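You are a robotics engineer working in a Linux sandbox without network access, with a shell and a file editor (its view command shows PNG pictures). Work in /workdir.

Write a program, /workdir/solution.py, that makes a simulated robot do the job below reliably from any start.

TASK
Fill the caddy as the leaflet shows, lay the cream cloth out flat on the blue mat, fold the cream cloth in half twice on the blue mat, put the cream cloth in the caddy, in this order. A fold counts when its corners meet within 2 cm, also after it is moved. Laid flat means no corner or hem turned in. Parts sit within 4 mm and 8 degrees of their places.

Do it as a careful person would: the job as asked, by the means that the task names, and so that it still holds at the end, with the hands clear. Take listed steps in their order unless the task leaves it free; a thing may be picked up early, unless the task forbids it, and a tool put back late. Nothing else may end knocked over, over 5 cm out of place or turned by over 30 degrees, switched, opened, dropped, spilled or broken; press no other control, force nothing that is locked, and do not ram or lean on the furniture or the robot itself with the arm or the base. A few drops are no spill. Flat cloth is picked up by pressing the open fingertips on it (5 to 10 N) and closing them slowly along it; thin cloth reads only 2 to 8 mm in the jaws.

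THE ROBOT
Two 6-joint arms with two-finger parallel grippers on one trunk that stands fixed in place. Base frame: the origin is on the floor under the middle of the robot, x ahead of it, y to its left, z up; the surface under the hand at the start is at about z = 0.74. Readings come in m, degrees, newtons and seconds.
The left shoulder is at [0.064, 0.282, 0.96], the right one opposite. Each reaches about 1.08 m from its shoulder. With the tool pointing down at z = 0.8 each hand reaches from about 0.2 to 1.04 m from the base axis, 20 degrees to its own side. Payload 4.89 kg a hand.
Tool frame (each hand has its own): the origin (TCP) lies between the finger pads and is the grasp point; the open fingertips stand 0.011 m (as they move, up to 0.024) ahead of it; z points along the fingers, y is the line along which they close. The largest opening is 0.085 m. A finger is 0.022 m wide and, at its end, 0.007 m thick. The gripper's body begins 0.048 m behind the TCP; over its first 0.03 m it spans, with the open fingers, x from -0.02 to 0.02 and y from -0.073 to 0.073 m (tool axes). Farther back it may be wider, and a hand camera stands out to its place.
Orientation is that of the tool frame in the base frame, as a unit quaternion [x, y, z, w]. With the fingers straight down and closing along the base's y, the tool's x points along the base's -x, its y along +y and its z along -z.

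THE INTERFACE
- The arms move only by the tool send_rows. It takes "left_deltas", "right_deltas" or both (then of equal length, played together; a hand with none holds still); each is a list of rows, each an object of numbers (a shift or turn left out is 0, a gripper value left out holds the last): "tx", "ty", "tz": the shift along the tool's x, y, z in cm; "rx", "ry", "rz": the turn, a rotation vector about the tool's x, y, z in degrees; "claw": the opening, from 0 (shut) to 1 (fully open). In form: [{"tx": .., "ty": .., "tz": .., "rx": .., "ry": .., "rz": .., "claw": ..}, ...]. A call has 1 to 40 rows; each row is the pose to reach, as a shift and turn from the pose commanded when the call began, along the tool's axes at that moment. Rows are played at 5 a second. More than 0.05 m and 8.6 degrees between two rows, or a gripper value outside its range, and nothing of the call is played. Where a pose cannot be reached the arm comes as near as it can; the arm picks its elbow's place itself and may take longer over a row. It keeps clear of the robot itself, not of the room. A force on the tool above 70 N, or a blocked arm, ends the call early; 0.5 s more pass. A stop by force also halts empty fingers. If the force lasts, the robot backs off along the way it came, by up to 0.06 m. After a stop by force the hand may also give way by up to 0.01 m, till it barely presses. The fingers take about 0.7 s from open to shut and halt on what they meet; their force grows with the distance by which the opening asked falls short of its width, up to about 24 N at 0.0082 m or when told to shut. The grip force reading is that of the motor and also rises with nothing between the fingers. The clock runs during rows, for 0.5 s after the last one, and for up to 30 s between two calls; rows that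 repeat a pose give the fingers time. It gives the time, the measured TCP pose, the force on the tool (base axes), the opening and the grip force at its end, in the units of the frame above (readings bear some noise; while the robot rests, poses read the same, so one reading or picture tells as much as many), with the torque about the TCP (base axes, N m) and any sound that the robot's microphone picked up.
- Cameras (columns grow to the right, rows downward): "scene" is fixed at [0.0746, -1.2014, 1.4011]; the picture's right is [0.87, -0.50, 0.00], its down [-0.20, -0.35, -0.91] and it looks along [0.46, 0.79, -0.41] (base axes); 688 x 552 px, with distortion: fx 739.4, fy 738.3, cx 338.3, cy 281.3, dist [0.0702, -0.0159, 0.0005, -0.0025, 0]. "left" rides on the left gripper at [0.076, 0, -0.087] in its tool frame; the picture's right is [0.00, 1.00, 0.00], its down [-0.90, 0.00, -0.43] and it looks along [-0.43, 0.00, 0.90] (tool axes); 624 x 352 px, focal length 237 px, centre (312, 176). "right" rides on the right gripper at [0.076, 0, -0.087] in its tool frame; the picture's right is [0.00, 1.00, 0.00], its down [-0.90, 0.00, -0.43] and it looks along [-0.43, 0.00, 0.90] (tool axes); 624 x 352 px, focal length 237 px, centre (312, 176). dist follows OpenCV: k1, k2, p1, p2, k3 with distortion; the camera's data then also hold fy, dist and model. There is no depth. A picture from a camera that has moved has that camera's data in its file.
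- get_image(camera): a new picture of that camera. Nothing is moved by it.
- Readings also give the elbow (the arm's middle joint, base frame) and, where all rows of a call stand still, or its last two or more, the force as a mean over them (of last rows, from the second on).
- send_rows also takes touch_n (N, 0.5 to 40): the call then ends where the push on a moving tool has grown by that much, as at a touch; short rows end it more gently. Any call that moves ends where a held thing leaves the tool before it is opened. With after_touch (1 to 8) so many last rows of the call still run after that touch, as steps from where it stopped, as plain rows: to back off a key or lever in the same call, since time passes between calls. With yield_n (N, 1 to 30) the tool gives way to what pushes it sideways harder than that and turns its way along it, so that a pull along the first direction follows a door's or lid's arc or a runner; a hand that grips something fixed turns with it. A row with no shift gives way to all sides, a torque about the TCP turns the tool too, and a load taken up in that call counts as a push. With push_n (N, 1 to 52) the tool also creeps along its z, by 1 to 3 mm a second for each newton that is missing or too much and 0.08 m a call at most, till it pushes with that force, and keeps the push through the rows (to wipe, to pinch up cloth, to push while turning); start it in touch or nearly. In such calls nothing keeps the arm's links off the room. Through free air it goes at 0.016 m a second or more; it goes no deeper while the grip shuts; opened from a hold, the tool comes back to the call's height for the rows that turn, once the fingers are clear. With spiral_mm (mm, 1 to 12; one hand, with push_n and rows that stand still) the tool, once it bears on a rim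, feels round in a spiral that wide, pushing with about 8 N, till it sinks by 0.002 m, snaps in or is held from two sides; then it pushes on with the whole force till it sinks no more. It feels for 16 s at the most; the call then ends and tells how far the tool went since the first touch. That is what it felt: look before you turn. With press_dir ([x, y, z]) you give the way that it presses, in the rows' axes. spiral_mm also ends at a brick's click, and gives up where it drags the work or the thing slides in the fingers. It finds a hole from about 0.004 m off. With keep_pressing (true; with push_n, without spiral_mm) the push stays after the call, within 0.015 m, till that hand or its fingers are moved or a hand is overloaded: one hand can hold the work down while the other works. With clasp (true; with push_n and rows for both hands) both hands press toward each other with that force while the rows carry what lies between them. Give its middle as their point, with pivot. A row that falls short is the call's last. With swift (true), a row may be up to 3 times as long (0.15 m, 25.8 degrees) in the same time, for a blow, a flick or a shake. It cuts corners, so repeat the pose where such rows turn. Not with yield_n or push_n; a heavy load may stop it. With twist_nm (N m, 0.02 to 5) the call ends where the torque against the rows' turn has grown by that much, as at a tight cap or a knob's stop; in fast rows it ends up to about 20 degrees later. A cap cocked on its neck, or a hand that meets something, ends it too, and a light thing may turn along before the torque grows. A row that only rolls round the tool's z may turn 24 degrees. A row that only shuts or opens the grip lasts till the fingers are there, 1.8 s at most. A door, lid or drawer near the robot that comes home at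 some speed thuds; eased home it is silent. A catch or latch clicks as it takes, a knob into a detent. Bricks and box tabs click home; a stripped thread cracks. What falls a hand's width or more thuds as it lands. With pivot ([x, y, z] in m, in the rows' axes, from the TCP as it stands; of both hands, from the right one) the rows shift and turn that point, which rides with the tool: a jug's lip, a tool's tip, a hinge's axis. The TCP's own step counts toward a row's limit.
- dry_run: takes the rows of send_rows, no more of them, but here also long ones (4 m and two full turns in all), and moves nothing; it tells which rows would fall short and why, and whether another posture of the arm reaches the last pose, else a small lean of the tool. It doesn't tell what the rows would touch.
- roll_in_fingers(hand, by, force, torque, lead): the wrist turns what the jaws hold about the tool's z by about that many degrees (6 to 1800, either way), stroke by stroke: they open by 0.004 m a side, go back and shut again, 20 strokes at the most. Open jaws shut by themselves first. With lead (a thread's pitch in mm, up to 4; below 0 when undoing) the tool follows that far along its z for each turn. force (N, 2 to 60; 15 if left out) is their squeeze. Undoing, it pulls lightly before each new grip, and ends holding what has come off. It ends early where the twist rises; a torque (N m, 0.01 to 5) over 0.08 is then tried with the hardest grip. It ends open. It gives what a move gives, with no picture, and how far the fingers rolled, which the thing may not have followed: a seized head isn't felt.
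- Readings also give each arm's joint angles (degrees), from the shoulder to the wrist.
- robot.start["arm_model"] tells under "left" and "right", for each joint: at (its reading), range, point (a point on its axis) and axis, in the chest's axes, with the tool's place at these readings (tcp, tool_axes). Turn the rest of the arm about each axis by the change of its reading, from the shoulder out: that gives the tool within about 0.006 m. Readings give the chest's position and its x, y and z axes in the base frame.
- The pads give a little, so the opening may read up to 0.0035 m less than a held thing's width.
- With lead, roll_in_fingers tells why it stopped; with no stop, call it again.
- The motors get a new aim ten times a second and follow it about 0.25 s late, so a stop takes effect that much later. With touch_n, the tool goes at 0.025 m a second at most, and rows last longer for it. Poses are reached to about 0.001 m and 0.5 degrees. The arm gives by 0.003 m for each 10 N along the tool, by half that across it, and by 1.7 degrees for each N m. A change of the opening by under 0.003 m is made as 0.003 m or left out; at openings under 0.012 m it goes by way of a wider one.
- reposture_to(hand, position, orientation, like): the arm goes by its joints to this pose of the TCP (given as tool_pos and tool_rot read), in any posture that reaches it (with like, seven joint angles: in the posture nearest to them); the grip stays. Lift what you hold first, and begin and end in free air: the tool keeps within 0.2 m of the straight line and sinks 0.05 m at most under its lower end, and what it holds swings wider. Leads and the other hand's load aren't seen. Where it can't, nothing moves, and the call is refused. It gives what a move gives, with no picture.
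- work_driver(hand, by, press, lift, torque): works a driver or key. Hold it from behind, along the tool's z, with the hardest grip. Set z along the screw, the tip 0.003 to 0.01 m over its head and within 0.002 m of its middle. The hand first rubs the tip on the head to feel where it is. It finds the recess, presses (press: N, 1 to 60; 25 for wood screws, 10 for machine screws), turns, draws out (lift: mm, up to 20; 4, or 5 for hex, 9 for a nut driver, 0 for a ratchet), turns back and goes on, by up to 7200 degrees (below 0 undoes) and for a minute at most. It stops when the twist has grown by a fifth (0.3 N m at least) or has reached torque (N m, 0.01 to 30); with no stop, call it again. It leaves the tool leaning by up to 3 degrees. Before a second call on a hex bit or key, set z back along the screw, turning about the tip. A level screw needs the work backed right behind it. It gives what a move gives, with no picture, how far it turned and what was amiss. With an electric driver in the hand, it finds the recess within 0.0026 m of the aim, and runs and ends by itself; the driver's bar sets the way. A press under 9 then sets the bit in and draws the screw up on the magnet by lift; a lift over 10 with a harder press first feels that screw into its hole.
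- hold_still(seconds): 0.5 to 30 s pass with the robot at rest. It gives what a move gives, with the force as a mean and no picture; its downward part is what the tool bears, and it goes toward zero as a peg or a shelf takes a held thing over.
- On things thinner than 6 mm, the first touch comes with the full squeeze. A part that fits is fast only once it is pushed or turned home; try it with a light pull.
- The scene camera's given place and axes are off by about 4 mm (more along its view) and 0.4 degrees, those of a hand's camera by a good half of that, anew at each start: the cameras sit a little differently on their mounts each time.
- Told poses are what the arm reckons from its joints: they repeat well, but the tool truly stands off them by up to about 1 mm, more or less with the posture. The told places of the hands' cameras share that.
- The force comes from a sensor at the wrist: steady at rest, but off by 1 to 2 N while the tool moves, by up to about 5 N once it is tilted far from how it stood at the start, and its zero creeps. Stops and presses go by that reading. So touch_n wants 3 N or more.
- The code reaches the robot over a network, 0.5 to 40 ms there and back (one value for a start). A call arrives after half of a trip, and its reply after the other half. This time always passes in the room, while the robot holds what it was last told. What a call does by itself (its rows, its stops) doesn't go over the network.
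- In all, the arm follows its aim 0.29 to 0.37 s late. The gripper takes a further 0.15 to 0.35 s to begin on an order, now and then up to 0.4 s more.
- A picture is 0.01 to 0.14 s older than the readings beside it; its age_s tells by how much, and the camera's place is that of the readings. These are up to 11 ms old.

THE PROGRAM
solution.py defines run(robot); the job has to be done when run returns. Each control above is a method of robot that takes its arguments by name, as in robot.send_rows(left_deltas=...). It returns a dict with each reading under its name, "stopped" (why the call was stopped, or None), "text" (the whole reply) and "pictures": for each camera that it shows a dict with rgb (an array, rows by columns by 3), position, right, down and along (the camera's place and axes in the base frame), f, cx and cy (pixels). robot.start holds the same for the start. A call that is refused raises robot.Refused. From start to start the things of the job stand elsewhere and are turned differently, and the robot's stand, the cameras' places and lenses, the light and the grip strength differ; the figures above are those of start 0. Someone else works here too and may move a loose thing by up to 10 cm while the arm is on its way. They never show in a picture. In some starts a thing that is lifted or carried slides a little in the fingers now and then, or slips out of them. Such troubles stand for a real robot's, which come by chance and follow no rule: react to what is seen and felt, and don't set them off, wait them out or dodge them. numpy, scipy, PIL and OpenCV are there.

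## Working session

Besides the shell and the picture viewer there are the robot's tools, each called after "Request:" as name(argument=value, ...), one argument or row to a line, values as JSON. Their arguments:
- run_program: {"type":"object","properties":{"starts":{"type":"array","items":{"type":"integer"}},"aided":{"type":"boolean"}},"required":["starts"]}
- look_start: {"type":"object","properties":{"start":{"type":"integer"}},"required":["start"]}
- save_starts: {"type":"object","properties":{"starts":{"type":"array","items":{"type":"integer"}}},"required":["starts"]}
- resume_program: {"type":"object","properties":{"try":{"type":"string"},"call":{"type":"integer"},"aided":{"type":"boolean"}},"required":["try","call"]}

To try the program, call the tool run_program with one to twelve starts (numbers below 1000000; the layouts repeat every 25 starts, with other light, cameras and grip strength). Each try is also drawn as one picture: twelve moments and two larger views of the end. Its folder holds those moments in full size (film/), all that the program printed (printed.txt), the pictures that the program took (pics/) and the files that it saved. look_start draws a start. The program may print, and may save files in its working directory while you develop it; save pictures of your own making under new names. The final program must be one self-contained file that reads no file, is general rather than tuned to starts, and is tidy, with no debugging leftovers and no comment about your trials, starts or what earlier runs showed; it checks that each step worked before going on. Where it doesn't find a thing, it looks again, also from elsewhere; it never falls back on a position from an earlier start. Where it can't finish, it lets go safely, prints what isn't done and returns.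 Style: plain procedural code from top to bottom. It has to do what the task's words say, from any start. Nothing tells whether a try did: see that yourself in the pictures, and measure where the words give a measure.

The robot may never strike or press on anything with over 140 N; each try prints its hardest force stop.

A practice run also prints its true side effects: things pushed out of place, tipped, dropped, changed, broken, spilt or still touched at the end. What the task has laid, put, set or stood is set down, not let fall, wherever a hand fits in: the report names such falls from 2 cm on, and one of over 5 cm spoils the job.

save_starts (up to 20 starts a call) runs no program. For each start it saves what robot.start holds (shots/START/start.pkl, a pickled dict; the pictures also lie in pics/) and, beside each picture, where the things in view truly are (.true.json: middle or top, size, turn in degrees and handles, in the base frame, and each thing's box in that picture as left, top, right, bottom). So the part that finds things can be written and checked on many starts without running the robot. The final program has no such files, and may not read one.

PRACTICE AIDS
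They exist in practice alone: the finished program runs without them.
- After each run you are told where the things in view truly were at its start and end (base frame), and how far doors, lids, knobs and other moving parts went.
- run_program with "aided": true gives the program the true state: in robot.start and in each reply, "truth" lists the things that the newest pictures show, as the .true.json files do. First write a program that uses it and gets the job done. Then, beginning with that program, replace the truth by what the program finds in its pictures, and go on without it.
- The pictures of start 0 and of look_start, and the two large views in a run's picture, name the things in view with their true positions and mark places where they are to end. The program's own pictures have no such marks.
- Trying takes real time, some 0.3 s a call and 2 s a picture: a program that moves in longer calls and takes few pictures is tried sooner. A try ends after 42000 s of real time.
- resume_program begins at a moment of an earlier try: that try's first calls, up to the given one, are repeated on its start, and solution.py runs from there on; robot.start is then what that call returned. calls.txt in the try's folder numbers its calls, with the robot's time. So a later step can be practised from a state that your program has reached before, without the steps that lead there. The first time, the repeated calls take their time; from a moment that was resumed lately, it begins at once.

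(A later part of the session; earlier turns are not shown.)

```bash
cd /workdir; cat src/20_vision.py src/30_findparts.py src/35_findcloth.py
```

```text
# ---------------------------------------------------------------- pictures

def colour_maps(rgb):
    """For each colour, how likely each pixel is to have it. Table and mat tell the cast and the exposure."""
    logs = np.log(cv2.GaussianBlur(rgb, (0, 0), 0.8) + 4)
    tint = np.dstack([logs[..., 0] - logs[..., 1], logs[..., 2] - logs[..., 1], logs.mean(-1)])
    cast = np.vstack([tint[::3, ::3].reshape(-1, 3) - COLOURS[name][0] for name in ('table', 'mat')])
    cast = cast[np.hypot(cast[:, 0], cast[:, 1]) < 0.13]
    tint -= np.median(cast, 0) if len(cast) > 300 else (0, 0, 4.3)
    like = {name: (1 + (((tint - np.float32(mean)) / np.float32(spread)) ** 2).sum(-1) / 8) ** -5 / np.prod(spread)
            for name, (mean, spread) in COLOURS.items()}
    total = sum(like.values()) + 0.02
    return {name: (value / total).astype(np.float32) for name, value in like.items()}, tint


def clear_of_fingers(pic, opening):
    """1 where the picture is not hidden by the hand's own fingers, else 0."""
    rows, columns = pic['rgb'].shape[:2]
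    tip = np.array([0.011 - 0.076, opening / 2, ahead(opening) + 0.087])
    depth = tip @ (-0.43, 0, 0.90)
    u, v = pic['f'] * tip[1] / depth, pic['cy'] + pic['f'] * (tip @ (-0.90, 0, -0.43)) / depth
    mask = np.ones((rows, columns), np.float32)
    for side in (-1, 1):
        finger = [(u - 6, v - 9), (u + 26, v - 9), (u + 52, v + 26), (u + 112, v + 38), (columns / 2, rows - 12),
                  (columns / 2, rows), (0, rows), (0, rows - 24), (u - 6, rows - 24)]
        cv2.fillPoly(mask, [np.int32([(pic['cx'] + side * a, b) for a, b in finger])], 0)
    return mask


def prepared(raw, opening, mount):
    """A camera's picture with what is derived from it; mount corrects the camera's place and axes."""
    rgb = np.asarray(raw['rgb'], np.float32)
    pic = dict(rgb=rgb, f=raw['f'], cx=raw['cx'] - 0.5, cy=raw['cy'] - 0.5, position=np.array(raw['position']),
               axes=Rot.from_matrix(np.array([raw['right'], raw['down'], raw['along']]).T).as_matrix())
    pic['smooth'] = cv2.GaussianBlur(rgb, (0, 0), 0.7)
    du, dv = (cv2.Sobel(pic['smooth'], -1, *order) / 8 for order in ((1, 0), (0, 1)))
    edges = np.dstack([(du * du - dv * dv).sum(-1), 2 * (du * dv).sum(-1)])
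    pic['edges'] = cv2.GaussianBlur(edges / ((du * du + dv * dv).sum(-1, keepdims=True) + 30), (0, 0), 0.7)
    pic['maps'], pic['tint'] = colour_maps(rgb)
    pic['clear'] = clear_of_fingers(pic, opening)
    return remounted(pic, mount)


def remounted(pic, mount):
    return dict(pic, position=pic['position'] + pic['axes'] @ mount[:3],
                axes=pic['axes'] @ Rot.from_rotvec(mount[3:]).as_matrix())


def project(pic, points):
    d = (points - pic['position']) @ pic['axes']
    return d[..., :2] * (pic['f'] / np.maximum(d[..., 2:], 1e-3)) + (pic['cx'], pic['cy'])


def back_project(pic, uv, z):
    uv = np.asarray(uv, float)
    rays = np.concatenate([uv - (pic['cx'], pic['cy']), np.full_like(uv[..., :1], pic['f'])], -1) @ pic['axes'].T
    return pic['position'] + rays * (z - pic['position'][2]) / np.minimum(rays[..., 2:], -1e-3)


def sample(image, uv):
    """The image's values at an array of pixel places with two leading axes; 0 outside the picture."""
    return cv2.remap(image, np.clip(uv, -9, 9999).astype(np.float32), None, cv2.INTER_LINEAR)


def edge_scores(pic, segments, shifts):
    """For each shift, the share of the segments that then lie along an edge in the picture."""
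    ends = project(pic, segments)
    along = ends[:, 1] - ends[:, 0]
    u, v = (along / np.maximum(np.linalg.norm(along, axis=1, keepdims=True), 1e-6)).T
    edges = sample(pic['edges'] * pic['clear'][..., None], project(pic, segments.mean(1) + shifts[:, None]))
    return (edges[..., 0] * (v * v - u * u) - 2 * edges[..., 1] * u * v).mean(1)


def edge_offsets(pic, uv, normals, reach):
    """How far along its normal the clearest edge lies from each pixel place, and how far to trust it."""
    steps = np.arange(-reach - 1, reach + 1.1, 0.5)
    lines = uv[:, None] + normals[:, None] * steps[:, None]
    colours = sample(pic['smooth'], lines)
    change = np.linalg.norm(colours[:, 2:] - colours[:, :-2], axis=-1)
    best = 1 + np.argmax((change * np.exp(-0.5 * (steps[1:-1] / reach) ** 2))[:, 1:-1], 1)
    before, peak, after = (change[np.arange(len(uv)), best + k] for k in (-1, 0, 1))
    offsets = steps[best + 1] + 0.25 * (before - after) / np.minimum(before - 2 * peak + after, -1e-6)
    seen = (sample(pic['clear'], lines).min(1) > 0.99) & (peak >= np.maximum(before, after))
    return np.where(seen, offsets, 0), np.clip(peak / 10, 0, 1) * seen


def fit_edges(pics, outline, place, rot, slack, pivot=None, frame=Rot.identity(), mount_slack=(0, 0), reach=5):
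    """Moves a model until its outline lies on the pictures' edges.

    outline(pic, place, rot) gives short segments in the model's own axes. slack holds the shifts (m) and
    turns (degrees) to be expected along the frame's axes, mount_slack those of the camera on its mount.
    Gives the place, the rotation, the camera's correction and the share of the outline that fits."""
    scale = np.r_[slack[:3], np.radians(slack[3:]), [mount_slack[0]] * 3, [np.radians(mount_slack[1])] * 3]
    pivot = place if pivot is None else pivot

    def moved(x):
        step = x * scale
        twist = Rot.from_rotvec(frame.apply(step[3:6]))
        return pivot + twist.apply(place - pivot) + frame.apply(step[:3]), twist * rot, step[6:]

    def misses(x):
        p, r, mount = moved(x)
        return np.concatenate([((project(remounted(pic, mount), p + r.apply(points)) - uv) * normals).sum(1)
                               for pic, points, uv, normals in found])

    x, trust = np.zeros(12), np.zeros(0)
    for width in (reach, (reach + 2) / 2, 2, 2):
        p, r, mount = moved(x)
        found, trusts = [], []
        for pic in pics:
            view = remounted(pic, mount)
            segments = outline(view, p, r)
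            ends = project(view, p + segments @ r.as_matrix().T)
            along = ends[:, 1] - ends[:, 0]
            normals = along[:, ::-1] * (1, -1) / np.maximum(np.linalg.norm(along, axis=1, keepdims=True), 1e-6)
            offsets, sure = edge_offsets(view, ends.mean(1), normals, width)
            shown = sample(view['clear'], ends.mean(1)[None])[0] > 0.99
            found.append((pic, segments.mean(1)[shown], (ends.mean(1) + normals * offsets[:, None])[shown],
                          normals[shown]))
            trusts.append(sure[shown])
        trust = np.concatenate(trusts)
        if trust.sum() < 10:
            return place, rot, np.zeros(6), 0.0
        for _ in range(3):
            weights = np.sqrt(trust / (1 + (misses(x) / (0.25 * width)) ** 2))
            x = least_squares(lambda y: np.r_[misses(y) * weights, y], x, method='lm', max_nfev=40).x
    return *moved(x), float(np.mean((np.abs(misses(x)) < 1) & (trust > 0.2)))


# ---------------------------------------------------------------- finding the mat, the leaflet and the caddy

def segments_of(points):
    return np.stack([points[:-1], points[1:]], 1)


def circle(middle, radius, count=48):
    angles = np.linspace(0, 2 * np.pi, count + 1)
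    return np.asarray(middle) + radius * np.stack([np.cos(angles), np.sin(angles), 0 * angles], 1)


def rectangle_sides(half, z, inset):
    """The four sides as (outward normal, points along it)."""
    sides = []
    for k in (0, 1):
        for sign in (-1, 1):
            normal, along = np.eye(3)[k] * sign, np.eye(3)[1 - k]
            run = np.linspace(inset - half[1 - k], half[1 - k] - inset, 40)
            sides.append((normal, normal * half[k] + along * run[:, None] + UP * z))
    return sides


def best_match(pic, evidence, points, wanted, places, yaws):
    """The place and yaw at which the evidence (-1 to 1) under the points best agrees with what is wanted."""
    evidence = cv2.GaussianBlur(evidence * pic['clear'], (0, 0), 1.0)
    scores = np.array([sample(evidence, project(pic, places[:, None] + turn('z', yaw).apply(points))) @ wanted
                       for yaw in yaws]) / np.abs(wanted).sum()
    k, i = np.unravel_index(np.argmax(scores), scores.shape)
    return places[i], turn('z', yaws[k]), scores[k, i]


def border_points(half, z, gap):
    sides = rectangle_sides(half, z, 0.015)
    inner, outer = (np.vstack([run[::4] + normal * shift for normal, run in sides]) for shift in (-gap, gap))
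    return np.vstack([inner, outer]), np.r_[np.ones(len(inner)), -np.ones(len(outer))]


def mat_outline(pic, place, rot):
    return np.vstack([segments_of(run) for _, run in rectangle_sides(MAT_HALF, 0, 0.01)])


def find_mat(pic):
    """The middle of the mat's top, or None."""
    places = grid(np.arange(0.45, 0.95, 0.004), np.arange(-0.35, 0.3, 0.004), [MAT_Z]).reshape(-1, 3)
    place, rot, score = best_match(pic, 2 * pic['maps']['mat'] - 1, *border_points(MAT_HALF, 0, 0.005), places, [0])
    place, _, _, share = fit_edges([pic], mat_outline, place, rot, (0.005, 0.005, 0, 0, 0, 0))
    return place if score > 0.4 and share > 0.4 else None


def table_edge(pic, place, rot):
    return segments_of(np.outer(np.linspace(-0.12, 0.12, 60), (0, 1, 0)))


def find_edge(pic):
    """The x of the table's near edge, or None."""
    run = np.outer(np.linspace(-0.12, 0.12, 20), (0, 1, 0))
    places = at(S['mat'], TABLE_Z) - np.outer(np.arange(0.185, 0.3, 0.002), (1, 0, 0)) - (0, 0.06, 0)
    place, rot, score = best_match(pic, 2 * pic['maps']['table'] - 1, np.vstack([run + (0.006, 0, 0), run - (0.006, 0, 0)]),
                                   np.repeat([1, -1], len(run)), places, [0])
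    place, _, _, share = fit_edges([pic], table_edge, place, rot, (0.01, 0, 0, 0, 0, 0), reach=8)
    return place[0] if score > 0.4 and share > 0.5 else None


def find_leaflet(pic):
    """The middle of the leaflet's lower edge and its rotation, or None."""
    up_the_face = LEAFLET_SLOPE * np.linspace(0.01, 0.15, 8)[:, None]
    lower, sides = np.outer(np.linspace(-0.2, 0.2, 21), (0, 1, 0)), []
    for sign in (-1, 1):
        sides.append([up_the_face + (0, sign * (LEAFLET_HALF + gap), 0) for gap in (-0.006, 0.01)])
    inner = np.vstack([lower + LEAFLET_SLOPE * 0.006] + [side[0] for side in sides])
    outer = np.vstack([lower - (0.008, 0, 0)] + [side[1] for side in sides])
    places = at(S['mat'], TABLE_Z) + grid(np.arange(0.16, 0.36, 0.004), np.arange(-0.35, 0.25, 0.006), [0]).reshape(-1, 3)
    evidence = 1 - 2 * (pic['maps']['table'] + pic['maps']['mat'])
    place, rot, score = best_match(pic, evidence, np.vstack([inner, outer]),
                                   np.r_[np.ones(len(inner)), -np.ones(len(outer))], places, np.arange(-30, 31, 2))
    return (place, rot) if score > 0.4 else None


def from_leaflet(points):
    """How far the nearest of the points is from the leaflet and its stand; below 0 inside."""
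    place, rot = S['leaflet']
    x, y, z = rot.inv().apply(points - place).T
    return np.max([z * LEAFLET_SLOPE[0] - x * LEAFLET_SLOPE[2], np.abs(y) - LEAFLET_HALF, z - 0.265], 0).min()


def caddy_outline(pic, place, rot):
    """The rims of the empty holes, the bare peg, and the walls' edges that stand out against the table."""
    eye = rot.inv().apply(pic['position'] - place)
    lines = [circle(middle, radius) for middle, radius in HOLES[S['filled']:]]
    if S['filled'] <= len(HOLES):
        lines.append(circle(PEG + UP * PEG_Z, 0.011))
        toward = (eye - PEG) * (1, 1, 0)
        if np.linalg.norm(toward) > 0.04:
            spread = np.degrees(np.arccos(PEG_RADIUS / np.linalg.norm(toward)))
            lines += [PEG + turn('z', angle).apply(unit(toward)) * PEG_RADIUS + np.outer(np.linspace(0.025, 0.057, 13), UP)
                      for angle in (-spread, spread)]
    lines += [run - UP * RIM_Z * (normal @ (eye - run[0]) > 0)
              for normal, run in rectangle_sides(CADDY_HALF + 0.0002, RIM_Z, 0.015)]
    return np.vstack([segments_of(line) for line in lines])


def find_caddy(pic, near, span, yaws):
    """The caddy's place and rotation within span of a point, or None."""
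    points, wanted = border_points(CADDY_HALF, RIM_Z, 0.006)
    evidence = 1 - 2 * (pic['maps']['table'] + pic['maps']['mat'])
    place, rot = at(near, TABLE_Z), turn('z', np.mean(yaws))
    for step, reach, turns in ((0.006, span, yaws), (0.002, 0.008, None)):
        steps = np.arange(-reach, reach + 1e-6, step)
        turns = heading(rot.apply((1, 0, 0))) + np.arange(-3, 4) if turns is None else turns
        place, rot, score = best_match(pic, evidence, points, wanted, place + grid(steps, steps, [0]).reshape(-1, 3),
                                       turns)
    place, rot, _, share = fit_edges([pic], caddy_outline, place, rot, (0.005, 0.005, 0, 0, 0, 2), reach=7)
    return (place, rot) if score > 0.2 and share > 0.55 else None


# ---------------------------------------------------------------- finding the parts

RINGS = {part.name: [np.vstack([circle((0, 0, z / 1000), r / 1000) for z, r in piece]) for piece in part.pieces]
         for part in PARTS}


def on_mat(points, margin=0.0):
    return (np.abs(np.asarray(points)[..., :2] - S['mat'][:2]) < MAT_HALF + margin).all(-1)


def floor_at(xy):
    """The height of whatever a thing at this place would rest on."""
    place, rot = S['caddy']
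    if (np.abs(rot.inv().apply(at(xy, place[2]) - place)[:2]) < CADDY_HALF).all():
        return place[2] + FLOOR_Z
    return MAT_Z if on_mat(xy) else TABLE_Z


def part_hulls(pic, part, place, rot):
    """The outline of each piece: its points on the part and their pixel places."""
    hulls = []
    for ring in RINGS[part.name]:
        uv = project(pic, place + rot.apply(ring)).astype(np.float32)
        order = cv2.convexHull(uv, returnPoints=False)[:, 0]
        hulls.append((ring[order], uv[order]))
    return hulls


def part_outline(part):
    def outline(pic, place, rot):
        hulls = part_hulls(pic, part, place, rot)
        from_above = rot.inv().apply(pic['position'] - place)[2] > part.height
        segments = []
        for points, uv in hulls:
            others = [] if from_above and uv is hulls[-1][1] else [other for _, other in hulls if other is not uv]
            for k in range(len(uv)):
                count = int(min(np.linalg.norm(uv[k] - uv[k - 1]) / 3, 60)) + 1
                run, pixels = (np.linspace(line[k - 1], line[k], count + 1) for line in (points, uv))
                segments += [segment for segment, (u, v) in zip(segments_of(run), segments_of(pixels).mean(1))
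                             if all(cv2.pointPolygonTest(other, (float(u), float(v)), True) < -0.5 for other in others)]
        return np.array(segments)
    return outline


def part_evidence(pic, part):
    """Above 0 where a pixel has the part's colours, below 0 where it shows the table, mat or cloth."""
    maps = dict(pic['maps'])
    rows, columns = pic['clear'].shape
    floor = back_project(pic, grid(np.arange(rows), np.arange(columns))[..., ::-1], MAT_Z)
    beside_mat = ~on_mat(floor, 0.005)
    maps['blue'], maps['mat'] = maps['blue'] + maps['mat'] * beside_mat, maps['mat'] * ~beside_mat
    place, rot = S['caddy']
    maps['white'] = maps['white'] * (np.abs((floor - place) @ rot.as_matrix())[..., :2] > CADDY_HALF + 0.02).any(-1)
    weights = dict(table=-1, mat=-1, cloth=-0.6, white=-0.5)
    weights.update(zip(part.colours, (1, 0.8)))
    return np.pad(sum(weight * maps[name] for name, weight in weights.items()) * pic['clear'], 200)


def best_shift(pic, part, evidence, place, rot, reach):
    """The shift in pixels at which the part's shape covers the most evidence, that amount, and the shape's area."""
    hulls = [uv for _, uv in part_hulls(pic, part, place, rot)]
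    low, high = np.floor(np.vstack(hulls).min(0)).astype(int), np.ceil(np.vstack(hulls).max(0)).astype(int) + 1
    if (low - reach < -200).any() or (high + reach + 200 > evidence.shape[::-1]).any():
        return np.zeros(2), 0.0, 1.0
    shape = np.zeros((high - low)[::-1], np.float32)
    for uv in hulls:
        cv2.fillConvexPoly(shape, np.int32((uv - low) * 16), 1, shift=4)
    (left, top), (right, bottom) = low + 200 - reach, high + 200 + reach
    _, score, _, spot = cv2.minMaxLoc(cv2.matchTemplate(evidence[top:bottom, left:right], shape, cv2.TM_CCORR))
    return np.array(spot) - reach, score, shape.sum()


def resting(part, middle, rot):
    """The place of the part's foot when it rests, turned by rot, with its middle over a point."""
    lowest = min(rot.apply(ring)[:, 2].min() for ring in RINGS[part.name])
    return at(middle[:2] - rot.apply(UP * part.height / 2)[:2], floor_at(middle) - lowest)


def middle_of(part, place, rot):
    return place + rot.apply(UP * part.height / 2)


def find_part(pic, part, near=None, span=0.15, fallen=False):
    """The place of the part's foot and its rotation, or None. With fallen, it may also lie or stand on its head."""
    evidence = part_evidence(pic, part)
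    own = cv2.morphologyEx(np.uint8(pic['maps'][part.colours[0]] * pic['clear'] > 0.5), cv2.MORPH_OPEN, np.ones((3, 3)))
    _, _, stats, centres = cv2.connectedComponentsWithStats(own)
    spots = [back_project(pic, centres[k], TABLE_Z + part.height / 3)
             for k in 1 + np.argsort(-stats[1:, 4]) if stats[k, 4] > 20]
    spots = [p for p in spots if (np.linalg.norm((p - near)[:2]) < span if near is not None else on_table(p))]
    rots = [Rot.identity()]
    if fallen:
        rots += [turn('x', 180)] + [turn('z', yaw) * turn('y', 90) for yaw in range(0, 360, 15)]
    best = None
    for spot in spots[:3]:
        for rot in rots:
            middle = spot
            for reach in (30, 8, 3):
                place = resting(part, middle, rot)
                shift, score, area = best_shift(pic, part, evidence, place, rot, reach)
                middle = middle_of(part, place, rot)
                middle = back_project(pic, project(pic, middle) + shift, middle[2])
            score *= 1.0 if rot is rots[0] else 0.93
            if score / area > 0.3 and from_leaflet(middle[None]) > 0 and (best is None or score > best[0]):
                best = score, resting(part, middle, rot), rot
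    if best is None:
        return None
    _, place, rot = best
    place, rot, _, share = fit_edges([pic], part_outline(part), place, rot, (0.003, 0.003, 0.0003, 0.3, 0.3, 8),
                                     pivot=middle_of(part, place, rot), reach=3)
    log('   fit', part.name, best[0], share, rot.apply(UP))  # DEV
    return (place, rot) if share > 0.3 else None


def on_table(p):
    return -0.24 < p[0] - S['mat'][0] < 0.47 and -0.8 < p[1] - S['mat'][1] < 0.72


def find_held(pic, part, tool, place, rot):
    """Where a held part really is, given the tool's pose and where the part should be; None if it isn't seen.

    Between the pads it can have slid along the tool's x and z, and tipped about its y."""
    tcp, axes = tool
    pic = dict(pic, clear=np.ones_like(pic['clear']))
    in_shade = project(pic, tcp + axes.apply((-0.5 * part.radius, 0, -0.028)))[1]
    pic['clear'][int(in_shade if part.height - part.grip > 0.028 else -28):] = 0
    outline = part_outline(part)
    kept = fit_edges([pic], outline, place, rot, (0.0005, 0.0005, 0.0002, 0.3, 0.2, 0), pivot=tcp, frame=axes, reach=2)
    segments = outline(pic, *kept[:2])
    foot = kept[0] + segments[segments[..., 2].max(1) < 0.004] @ kept[1].as_matrix().T
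    log('   foot', edge_scores(pic, foot, np.zeros((1, 3)))[0] if len(foot) else 0, kept[3])
    if kept[3] > 0.2 and (len(foot) < 5 or edge_scores(pic, foot, np.zeros((1, 3)))[0] > 0.3):
        return kept[:2]
    segments = place + outline(pic, place, rot) @ rot.as_matrix().T
    shifts = grid(np.arange(-0.008, 0.0081, 0.001), [0], np.arange(-0.006, 0.03, 0.001)).reshape(-1, 3)
    best = (-np.inf,)
    for tip in np.arange(-24, 25, 1.5):
        twist = Rot.from_rotvec(axes.apply((0, tip, 0)), degrees=True)
        scores = edge_scores(pic, tcp + (segments - tcp) @ twist.as_matrix().T, axes.apply(shifts))
        scores -= 0.06 * np.tanh(np.abs(shifts) @ (200, 0, 60) + abs(tip) / 10)
        k = np.argmax(scores)
        if scores[k] > best[0]:
            best = scores[k], tcp + twist.apply(place - tcp) + axes.apply(shifts[k]), twist * rot
    place, rot, _, share = fit_edges([pic], outline, *best[1:], (0.001, 0.0005, 0.001, 0.7, 1, 0),
                                     pivot=tcp, frame=axes, reach=3)
    log('   SLID in hand', best[0], share)
    return (place, rot) if share > 0.3 else None


def without(pic, part, place, rot):
    """The picture with a part's shape counted as hidden."""
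    clear = pic['clear'].copy()
    for _, uv in part_hulls(pic, part, place, rot):
        cv2.fillConvexPoly(clear, np.int32(uv), 0)
        cv2.polylines(clear, [np.int32(uv)], True, 0, 7)
    return dict(pic, clear=clear)


def seat_of(part):
    place, rot = S['caddy']
    return place + rot.apply(part.seat)


def is_seated(pic, part):
    shift, score, area = best_shift(pic, part, part_evidence(pic, part), seat_of(part), Rot.identity(), 0)
    log('seated?', part.name, score / area)
    return score / area > 0.15


# ---------------------------------------------------------------- finding the cloth

def cloth_outline(*pics):
    """The outline of the cloth on the table and the mat, as points a millimetre apart; None if it isn't seen.

    Each place is judged from the nearest camera that sees it."""
    points = S['mat'] + grid(np.arange(-0.215, 0.3, 0.001), np.arange(-0.23, 0.62, 0.001), [0.001])[:, :, 0]
    covers, distances = [], []
    for pic in pics:
        uv = project(pic, points)
        maps = {name: sample(values * pic['clear'], uv) for name, values in pic['maps'].items()}
        stripes = maps['table'] + maps['orange'] + maps['brown'] + 0.5 * maps['white']
        covers.append(maps['cloth'] + stripes * on_mat(points, -0.003))
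        distances.append(np.linalg.norm(points - pic['position'], axis=-1) + (sample(pic['clear'], uv) < 0.99))
    cover = np.choose(np.argmin(distances, 0), covers)
    mask = cv2.morphologyEx(np.uint8(cover > 0.5), cv2.MORPH_OPEN, np.ones((3, 3)))
    mask = cv2.morphologyEx(mask, cv2.MORPH_CLOSE, cv2.getStructuringElement(cv2.MORPH_ELLIPSE, (25, 25)))
    contours, _ = cv2.findContours(mask, cv2.RETR_EXTERNAL, cv2.CHAIN_APPROX_NONE)
    contour = max(contours, key=cv2.contourArea, default=None)
    if contour is None or cv2.contourArea(contour) < 5000:
        return None
    return points[contour[:, 0, 1], contour[:, 0, 0], :2]


def area_of(outline):
    return cv2.contourArea(np.float32(outline))


def corners_of(outline):
    """The near right, far right, far left and near left corner of an outline."""
    slant = (cv2.minAreaRect(np.float32(outline))[2] + 45) % 90 - 45
    diagonals = turn('z', slant).apply([(-1, -1, 0), (1, -1, 0), (1, 1, 0), (-1, 1, 0)])[:, :2]
    return np.array([outline[reach > reach.max() - 0.0008].mean(0) for reach in diagonals @ outline.T])


def edge_at(outline, point, direction):
    """The outermost place at which a line from a point in some direction meets the outline."""
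    along, across = (outline - point) @ direction, (outline - point) @ (-direction[1], direction[0])
    return point + direction * along[np.abs(across) < max(0.003, np.abs(across).min() + 0.001)].max()
```

```bash
cd /workdir; cat src/50_parts.py; cat dev/devlog.py dev/c1.py dev/build.py dev/g.sh
```

```text
# ---------------------------------------------------------------- the survey

def first_found(what, find, hand, views):
    """Looks from one view after the other till find sees the thing."""
    for place, rot in views:
        found = find(look_from(hand, np.array(place), rot))
        if found is not None:
            return found
    raise Trouble(f'the {what} was not found')


def locate_caddy():
    x, y = S['mat'][:2] + (0, -0.35)
    S['caddy'] = first_found('caddy', lambda pic: find_caddy(pic, (x, y), 0.17, np.arange(-30, 31, 3)), 'right',
                             [((x + 0.04, y + dy, 1.04), down(0, lean)) for dy, lean in ((0, -20), (0.1, -20), (-0.05, -5))])


def calibrate(hand, outline, place, rot, slack, views):
    """Finds how a camera sits on its mount from views of a known thing. Gives that thing's pose, or None."""
    views = [(within_reach(hand, place + rot.apply(shift), axes), axes, FULL_OPEN) for shift, axes in views]
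    send(hand, *views[0])
    pics = []
    for view in views:
        move({hand: [view] * 2})
        pics.append(look(hand))
    place, rot, mount, share = fit_edges(pics, outline, place, rot, slack, mount_slack=(0.003, 0.3), reach=9)
    log('calibrated', hand, mount[:3] * 1000, np.degrees(mount[3:]), share, place)
    if share > 0.6:
        S['mount'][hand] = mount
        return place, rot


def locate_mat():
    S['mat'] = first_found('mat', find_mat, 'right', [((x, y, 1.06), down(0, -20))
                                                      for x, y in ((0.72, -0.15), (0.65, -0.25), (0.78, -0.05))])


def locate_edge():
    x, y = S['mat'][:2]
    S['edge'] = first_found("table's edge", find_edge, 'right',
                            [((x - 0.1, y + dy, z), down(0, -20)) for dy, z in ((-0.06, 0.92), (-0.12, 0.98), (0, 1.02))])
    log('edge', S['edge'] - x)


def locate_cloth():
    x, y = S['mat'][:2]
    S['cloth'] = first_found('cloth', cloth_outline, 'left',
                             [((x + dx, y + dy, 1.02), down(0, -20)) for dx, dy in ((-0.02, 0.33), (0, 0.1), (0.1, 0.4))])


def note_parts(pic, parts, fallen=False):
    for part in parts:
        found = find_part(pic, part, fallen=fallen) if part.name not in S['parts'] else None
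        if found is not None:
            S['parts'][part.name] = found
            log('  saw', part.name, found[0], found[1].apply(UP))


def table_views():
    """Views that between them show the whole table from several sides."""
    views = [('left', 0.06, 0.36, 0, 0), ('left', 0.10, 0.27, 0, 15), ('left', 0.08, 0.44, -20, 15),
             ('left', 0.02, 0.42, 0, -20), ('right', 0.04, 0, 0, -10), ('right', 0.04, -0.35, 0, -10),
             ('left', 0.12, 0.25, 45, 10), ('left', 0.12, 0.48, -45, 10), ('right', 0.06, -0.5, 0, 15),
             ('right', 0.06, 0, 0, 20)]
    return [(hand, at(S['mat'][:2] + (x, y), 1.04), down(yaw, lean)) for hand, x, y, yaw, lean in views]


def survey():
    """Finds the mat, the caddy, the leaflet and the parts."""
    move({hand: [(at(pose(hand)[0], 1.06), None, FULL_OPEN), (np.array([0.65, 0.27 * side, 1.06]), down(), FULL_OPEN)]
          for hand, side in HANDS.items()})
    locate_mat()
    for _ in range(3):
        locate_caddy()
        caddy = calibrate('right', caddy_outline, *S['caddy'], (0.005, 0.005, 0, 0, 0, 2),
                          [((0.06, 0, 0.22), down(0, -15)), ((0.11, -0.02, 0.15), down(-60)), ((0.13, 0, 0.14), down()),
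                           ((0.11, 0.03, 0.15), down(90)), ((0.11, 0.02, 0.15), down(135))])
        if caddy:
            S['caddy'] = caddy
            break
    else:
        raise Trouble('the camera could not be set true on the caddy')
    locate_mat()
    locate_edge()
    x, y = S['mat'][:2]
    S['leaflet'] = first_found('leaflet', find_leaflet, 'right',
                               [((x + 0.03, y + dy, 1.02), down(0, 15)) for dy in (-0.05, 0.08, -0.15)])
    log('mat', S['mat'], 'leaflet', S['leaflet'][0], heading(S['leaflet'][1].apply((1, 0, 0))))
    calibrate('left', mat_outline, S['mat'], Rot.identity(), (0.0007, 0.0007, 0, 0, 0, 0),
              [((0, 0.05, 0.24), down(0, -20)), ((0, 0.02, 0.19), down(-90, -10)), ((0, 0.02, 0.19), down(-45, 5))])
    locate_cloth()
    for hand, place, rot in table_views()[:4]:
        if len(S['parts']) < len(PARTS):
            note_parts(look_from(hand, place, rot), PARTS)


# ---------------------------------------------------------------- filling the caddy

def search(part):
    """Looks for a part from view after view, whether it stands or lies."""
    views = table_views()
    views.sort(key=lambda view: np.linalg.norm(view[1][:2] - S['lost_at'][:2]) if 'lost_at' in S else 0)
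    for hand, place, rot in views:
        note_parts(look_from(hand, place, rot), [part], fallen=True)
        if part.name in S['parts']:
            return True
    return False


def gap_for(part):
    return 2 * part.radius + 0.024


def plan_grip(part, place, rot):
    """The hand and the pose with which to take a part: within reach, clear of the rest, as upright as can be."""
    axis = rot.apply(UP)
    points = hand_points(gap_for(part))
    if axis[2] > 0.7:
        grips = [(place + axis * part.grip, down(yaw, lean), abs(lean) * 2e-4 + abs(yaw - 45) * 1e-5)
                 for yaw in range(-120, 121, 15) for lean in (0, 15, 30, 40, -15, -30)]
    else:
        raise Trouble(f'the {part.name} does not stand')
    plans = []
    for hand in HANDS:
        for tcp, axes, cost in grips:
            reach = min(reach_left(hand, tcp + UP * rise, axes) for rise in (0, 0.145))
            room = clearance(tcp + axes.apply(points) + UP * np.array([0, 0.05, 0.1])[:, None, None], part)
            direct = hand == 'right' and axes.apply(UP)[2] < -0.999 and tcp[1] < S['mat'][1] + MAT_HALF[1]
            if reach > 0 and (direct or hand == 'left' or tcp[1] < S['mat'][1]):
                plans.append((2 * min(reach, 0.015) + min(room, 0.02) - cost + 0.01 * direct, room, hand, tcp, axes, direct))
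    if not plans:
        raise Trouble(f'the {part.name} is out of reach')
    best = max(plans, key=lambda plan: plan[0])
    log('  grip', best[2], best[3], 'z', best[4].apply(UP), 'yaw', heading(-best[4].apply((1, 0, 0))), 'room', best[1])
    return best[2:]


def pick_up(part):
    """Takes hold of a part after a close look at it. Gives the hand, and whether it can go straight to the caddy."""
    for _ in range(5):
        place, rot = S['parts'].pop(part.name)
        S['lost_at'] = place
        hand, tcp, axes, direct = plan_grip(part, place, rot)
        top = max(p[2] for p in (place, place + rot.apply(UP * part.height))) + 0.05
        send(hand, at(tcp, max(top, tcp[2] + 0.06)), axes, gap_for(part))
        found = find_part(look(hand), part, near=place, fallen=True)
        if found is None:
            raise Trouble(f'the {part.name} is no longer there')
        shift = middle_of(part, *found) - middle_of(part, place, rot)
        log('  close', found[0], 'shift', shift, 'axis', found[1].apply(UP), truth_of(part, *found))
        if np.linalg.norm(shift) < 0.012 and found[1].apply(UP) @ rot.apply(UP) > 0.98:
            break
        S['parts'][part.name] = found
    else:
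        raise Trouble(f'the {part.name} is seen at a new place each time')
    tcp = tcp + shift
    move({hand: [(at(tcp, pose(hand)[0][2] - 0.02), axes, None)]})
    if move({hand: [(tcp, axes, None)]}, step=0.02, touch_n=8):
        raise Trouble(f'the fingers met something on the way to the {part.name}')
    play({hand: stay(hand, ROLL_GRIP * (part is ROLL), 4)})
    log('  width', width(hand), reading(hand, 'finger_force'))
    if not holds_part(hand) or width(hand) > 2 * part.radius + 0.004:
        raise Trouble(f'the {part.name} is not in the fingers')
    place, rot = found
    place = place - axes.apply((0, 1, 0)) * axes.inv().apply(middle_of(part, place, rot) - pose(hand)[0])[1]
    hold(hand, part, place, rot)
    return hand, direct


def holds_part(hand):
    return width(hand) > 0.012 and reading(hand, 'finger_force') > 1.5


def hold(hand, part, place, rot):
    """Notes how the part sits in the hand."""
    tcp, axes = pose(hand)
    S['held'] = hand, part, axes.inv().apply(place - tcp), axes.inv() * rot


def held_pose():
    hand, _, place, rot = S['held']
    tcp, axes = pose(hand)
    return tcp + axes.apply(place), axes * rot


def look_at_held():
    """Corrects how the part sits in the hand from a new picture; gives that picture with the part blanked."""
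    hand, part = S['held'][:2]
    pic = look(hand)
    found = find_held(pic, part, pose(hand), *held_pose())
    if not holds_part(hand):
        raise Trouble(f'the {part.name} is no longer in the fingers')
    if found is None: log('  NOT SEEN in hand')  # DEV
    found = found or held_pose()
    log('  held', (found[0] - held_pose()[0]) * 1000, found[1].apply(UP), truth_of(part, *found))
    hold(hand, part, *found)
    return without(pic, part, *found)


def upright_at(foot, yaw=None):
    """The waypoint at which the held part stands upright with its foot at a place."""
    hand, _, place, rot = S['held']
    axes = Rot.align_vectors([UP], [held_pose()[1].apply(UP)])[0] * pose(hand)[1]
    if yaw is not None:
        axes = turn('z', yaw + 90 - heading(axes.apply((0, 1, 0)))) * axes
    return foot - axes.apply(place), axes, None


def carry(foot, yaw):
    """Carries the held part, upright, to just over a place; it goes only as high as it has to."""
    hand, part = S['held'][:2]
    start, front = held_pose()[0], S['mat'][0] + 0.16
    for rise in np.arange(0.02, 0.15, 0.025):
        z = max(start[2] + rise, foot[2])
        feet = [at(start, z), at((min(start[0], front), start[1]), z), at(foot, z)]
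        way = [upright_at(feet[0]), upright_at(feet[1]), upright_at(feet[2], yaw), upright_at(foot, yaw)]
        points = [np.linspace(a + circle((0, 0, 0), part.radius, 8), b + circle((0, 0, 0), part.radius, 8), 30)
                  for a, b in zip(feet, feet[1:])]
        points += [np.linspace(*[tcp + axes.apply(hand_points(2 * part.radius)) for tcp, axes, _ in leg], 30)
                   for leg in zip(way, way[1:3])]
        if min(clearance(p[2:], part) for p in points) > 0.012:
            break
    log('  carry', rise)
    move({hand: way}, step=0.03)


def let_go(rise=0.0):
    hand, part = S['held'][:2]
    S['parts'][part.name] = held_pose()
    del S['held']
    tcp, axes = pose(hand)
    move({hand: stay(hand, gap_for(part)) + [(at(tcp, max(tcp[2] + 0.06, 0.9)), axes, None)]}, step=0.025)


def stand_on_mat():
    """Stands the held part on the middle of the mat, where both hands reach it."""
    hand, part = S['held'][:2]
    foot = S['mat'] + (0, 0.02, 0)
    now = heading(pose(hand)[1].apply((0, 1, 0))) - 90
    yaws = sorted(range(-120, 121, 15), key=lambda yaw: abs((yaw - now + 180) % 360 - 180))
    yaw = max(yaws, key=lambda yaw: min(reach_left(hand, *upright_at(foot + UP * 0.1, yaw)[:2]), 0.01))
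    other = 'left' if hand == 'right' else 'right'
    move({other: way_to(other, at((0.6, foot[1] + 0.38 * HANDS[other]), 0.98), down(), FULL_OPEN)})
    carry(foot + UP * 0.02, yaw)
    look_at_held()
    move({hand: [upright_at(foot + UP * 0.008)]})
    if not move({hand: [upright_at(foot - UP * 0.015)]}, step=0.003, touch_n=3):
        raise Trouble(f'the {part.name} did not meet the mat')
    log('  set', held_pose()[0] - foot)
    let_go()
    S['parts'][part.name] = at(S['parts'][part.name][0], MAT_Z), Rot.identity()


def aim_at_seat(part):
    """Looks at the held part and at its seat; gives the place of the seat, or None if the caddy has been moved."""
    pic = look_at_held()
    for seated in PARTS[:min(S['filled'], 3)]:
        pic = without(pic, seated, seat_of(seated), Rot.identity())
    place, rot, _, share = fit_edges([pic], caddy_outline, *S['caddy'], (0.002, 0.002, 0, 0, 0, 0.5), reach=7)
    log('  caddy', (place - S['caddy'][0]) * 1000, share, truth_of(None, place, rot))
    if share < 0.55:
        return None
    S['caddy'] = place, rot
    if part is STOPPER:
        place, rot, _, share = fit_edges([pic], part_outline(ROLL), seat_of(ROLL), Rot.identity(),
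                                         (0.003, 0.003, 0, 0, 0, 0), reach=9)
        log('  roll', (place - seat_of(ROLL)) * 1000, share, truth_of(ROLL, place, rot))
        return at(place, seat_of(part)[2]) if share > 0.4 else None
    return seat_of(part)


def push_home(seat):
    """Pushes on the held part, giving way sideways, for as long as it sinks toward its seat."""
    for _ in range(8):
        before = pose('right')[0][2]
        play({'right': stay('right', None, 6)}, push_n=10, yield_n=1.5)
        log('  push', held_pose()[0] - seat, reading('right', 'contact_force'), reading('right', 'torque'))
        if before - pose('right')[0][2] < 0.001 or held_pose()[0][2] < seat[2]:
            break
    move({'right': [(pose('right')[0] + UP * 0.0003 * reading('right', 'contact_force')[2], None, None)]})


def insert():
    """Puts the part in the right hand into its seat, aiming from over the caddy's plain floor."""
    part = S['held'][1]
    mouth = TABLE_Z + part.mouth
    beside = S['caddy'][1].apply((-0.075, -0.2 * part.seat[1], 0))
    carry(at(seat_of(part) + beside, mouth + 0.015), 90)
    for miss in [np.zeros(3)] * 2 + list(circle((0, 0, 0), 0.001, 4)[:4]):
        move({'right': [upright_at(at(seat_of(part) + beside, mouth + 0.015))]}, step=0.02)
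        seat = aim_at_seat(part)
        if seat is None:
            stand_on_mat()
            locate_caddy()
            raise Trouble('the caddy has been moved')
        move({'right': [upright_at(at(seat + miss, mouth + rise)) for rise in (0.015, 0.008)]}, step=0.02)
        touched = move({'right': [upright_at(seat + miss - UP * 0.012)]}, step=0.004, touch_n=6)
        above = held_pose()[0][2] - seat[2]
        log('  down', touched, above, reading('right', 'contact_force'), reading('right', 'torque'))
        if touched and above > 0.003:
            push_home(seat)
        if touched and held_pose()[0][2] - seat[2] < 0.003:
            let_go()
            return
        move({'right': [(pose('right')[0] + UP * (mouth + 0.012 - held_pose()[0][2]), None, None)]}, step=0.01)
    stand_on_mat()
    raise Trouble(f'the {part.name} does not go in')


def free_hands():
    """Sets down what is held where it is, opens the hands and lifts them."""
    for hand in HANDS:
        tcp, axes = pose(hand)
        if S.get('held', [None])[0] == hand:
            S['lost_at'] = tcp
            if holds_part(hand):
                move({hand: [(at(tcp, TABLE_Z + 0.02), axes, None)]}, step=0.004, touch_n=4)
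            del S['held']
        if tcp[2] < 0.92:
            opening = min(width(hand) + 0.024, FULL_OPEN)
            move({hand: stay(hand, opening) + [(at(tcp, 0.93), axes, opening)]}, step=0.025)


def put_in_caddy(part):
    for _ in range(12):
        try:
            if part.name not in S['parts'] and not search(part):
                raise Trouble(f'the {part.name} was not found')
            hand, direct = pick_up(part)
            if not direct:
                stand_on_mat()
                continue
            insert()
            move({'right': [(pose('right')[0] + (0, -0.02, 0.02), None, FULL_OPEN)]})
            if is_seated(look('right'), part):
                S['parts'][part.name] = seat_of(part), Rot.identity()
                log('  in', truth_of(part, seat_of(part), Rot.identity()))
                return
            del S['parts'][part.name]
        except Trouble as trouble:
            log('TROUBLE', trouble, [pose(h)[0] for h in HANDS])
            free_hands()
            S['robot'].get_image(camera='scene')  # DEV
            if any(t in str(trouble) for t in ('not found', 'not stand', 'not go in', 'caddy has')): raise  # DEV
    raise Trouble(f'the {part.name} could not be put in')


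def fill_caddy():
    for part in PARTS:
        log('PART', part.name)
        put_in_caddy(part)
        S['filled'] += 1


import os, time
np.set_printoptions(precision=4, suppress=True, linewidth=200)
_NAMES = {'starch bottle': 'blue starch bottle', 'stain stick': 'yellow stain stick', 'clothes brush': 'round clothes brush', 'lint roll': 'green lint roll', 'stopper': 'orange stopper'}
def log(*a):
    t = S['now']['time'] if 'now' in S else 0
    line = f'{t:6.1f} ' + ' '.join(f'{x:.4g}' if isinstance(x, float) else str(x) for x in a)
    if 'robot' in S:
        with open('log.txt', 'a') as f: f.write(line + '\n')
    elif S.get('verbose'): print(line)
def truth_of(part, place, rot):
    name = _NAMES[part.name] if part else 'caddy'
    T = [t for t in S.get('truth') or [] if t['name'] == name and 'centre' in t]
    if not T: return ''
    c = middle_of(part, place, rot) if part else place + UP * 0.032
    return f"| err {np.round((c - T[0]['centre']) * 1000, 1)} tilt {T[0]['tilt']}"
def true_cloth():
    T = [t for t in S.get('truth') or S['now'].get('truth') or [] if t['name'] == 'cream cloth']
    return T[0] if T else None
def variant():
    return int(os.getcwd().split('start')[-1]) // 25
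def dump(hand, reply):
    import pickle, inspect
    S['truth'] = reply.get('truth')
    S['n'] = S.get('n', 0) + 1
    d = {k: v for k, v in S.items() if k not in ('robot', 'now', 'held')}
    d['now'] = {k: v for k, v in S['now'].items() if k not in ('pictures', 'arm_model')}
    if 'held' in S: d['held'] = (S['held'][0], S['held'][1].name, *S['held'][2:])
    who = [f.function for f in inspect.stack()[2:5] if f.function != 'look_from'][0]
    pickle.dump((hand, dict(reply['pictures'][hand]), d), open(f"d{S['n']:03d}_{who}.pkl", 'wb'))
def restore(robot, f):
    import pickle, glob
    d = pickle.load(open(sorted(glob.glob('/workdir/runs/' + f))[-1], 'rb'))[2]
    S.clear(); S.update(d); S.update(robot=robot, now=robot.start)
    if 'held' in S: S['held'] = (S['held'][0], {p.name: p for p in PARTS}[S['held'][1]], *S['held'][2:])
def cloth_truth():
    T = [t for t in (S['now'].get('truth') or []) if t['name'] == 'cream cloth']
    T = T or [t for t in (S.get('truth') or []) if t['name'] == 'cream cloth']
    return T[0] if T else None
def cloth_report(seen=None):
    t = cloth_truth()
    if t is None: return ''
    C = np.array(t['own_corners'])[[1, 2, 3, 0]]
    s = f"true {np.round((C - S['mat']) * 1000).astype(int).tolist()} open {t['lies_open']} top {t['top_z']}"
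    D = np.linalg.norm(C[:, None] - C[None], axis=-1) * 1000
    if D.max() < 120:
        return f"at {np.round((C.mean(0) - S['mat']) * 1000).astype(int).tolist()} {np.round((C - C.mean(0)) * 1000).astype(int).tolist()} top {t['top_z']} SPREAD {D.max():.0f}"
    elif D[1, 2] < 100: s += f" B-T near {np.round((C[3] - C[0]) * 1000)} far {np.round((C[2] - C[1])[:2] * 1000)}"
    elif D[0, 1] < 150: s += f" PAIRS {np.round((C[0] - C[1])[:2] * 1000)} {np.round((C[3] - C[2])[:2] * 1000)}"
    else: s += f" sides {D[0,1]:.0f} {D[1,2]:.0f} {D[2,3]:.0f} {D[3,0]:.0f}"
    if seen is not None: s += f" seen-true {np.round((seen - C[:, :2]) * 1000).astype(int).tolist()}"
    return s
def quick_start(robot):
    """skips the parts: mat, caddy from the truth, cameras calibrated on the mat"""
    S.clear()
    S.update(robot=robot, now=robot.start, mount={hand: np.zeros(6) for hand in HANDS}, parts={}, filled=0)
    S['mat'] = np.array([t for t in robot.start['truth'] if t['name'] == 'blue mat'][0]['top'])
    S['caddy'] = at(S['mat'][:2] + (-0.015, -0.37), TABLE_Z), Rot.identity()
    for hand, side in HANDS.items():
        calibrate(hand, mat_outline, S['mat'], Rot.identity(), (0.0003, 0.0003, 0, 0, 0, 0),
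              [((0, 0.05 * side, 0.24), down(0, -20)), ((0, 0.02 * side, 0.19), down(-90 * side, -10)), ((0, 0.02 * side, 0.19), down(-45 * side, 5))])
    locate_edge()
def spread_true():
    C = np.array(cloth_truth()['own_corners'])
    return np.linalg.norm(C[:, None] - C[None], axis=-1).max()

def run(robot):
    quick_start(robot)
    n = int(os.getcwd().split('start')[-1])
    k = STARTS.index(n)
    S['V2'] = 0.004
    S['V3'] = [0.03, 0.045][k % 2]
    log('VARIANT', S['V2'], S['V3'])
    try:
        outline = lay_flat()
        log('FOLD1'); outline = first_fold(outline)
        log('FOLD2'); outline = second_fold(outline)
        if spread_true() < 0.05:
            log('STOW'); stow(outline)
    except Trouble as trouble:
        log('GAVE UP', trouble)
STARTS = [4, 9, 18, 20, 22, 3, 34, 43, 29, 47]
"""build.py dev [extra files replacing 90_run] | build.py final"""
import glob, sys, re, ast
files = sorted(glob.glob('/workdir/src/*.py'))
if sys.argv[1] == 'dev':
    s = ''.join(open(f).read() for f in files + ['/workdir/dev/devlog.py'] + sys.argv[2:])
else:
    s = ''.join(open(f).read() for f in files)
    drop = set()
    for n in ast.walk(ast.parse(s)):
        if isinstance(n, ast.Expr) and isinstance(n.value, ast.Call) and getattr(n.value.func, 'id', '') == 'log':
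            drop |= set(range(n.lineno, n.end_lineno + 1))
    s = ''.join(l for k, l in enumerate(s.splitlines(True), 1) if k not in drop and '# DEV' not in l)
compile(s, 'solution.py', 'exec')
open('/workdir/solution.py', 'w').write(s)
print(len(s.splitlines()), 'lines')
#!/bin/bash
# g.sh RUN regex [starts]: compact log lines
r=$1; re=$2; shift 2
for d in runs/${r}_start*; do s=${d##*start}; [ $# -gt 0 ] && ! [[ " $* " == *" $s "* ]] && continue
echo "== $s"; grep -E "$re" $d/log.txt | sed -E 's/array\(([^)]*)\)/\1/g; s/np.float64\(([^)]*)\)/\1/g; s/, /,/g; s/ +/ /g; s/ open [0-9.]+//; s/top 0\./top /; s/\[ /[/g; s/\. / /g; s/\.\]/]/g; s/ seen-true.*//' | cut -c1-${W:-200}; done
```

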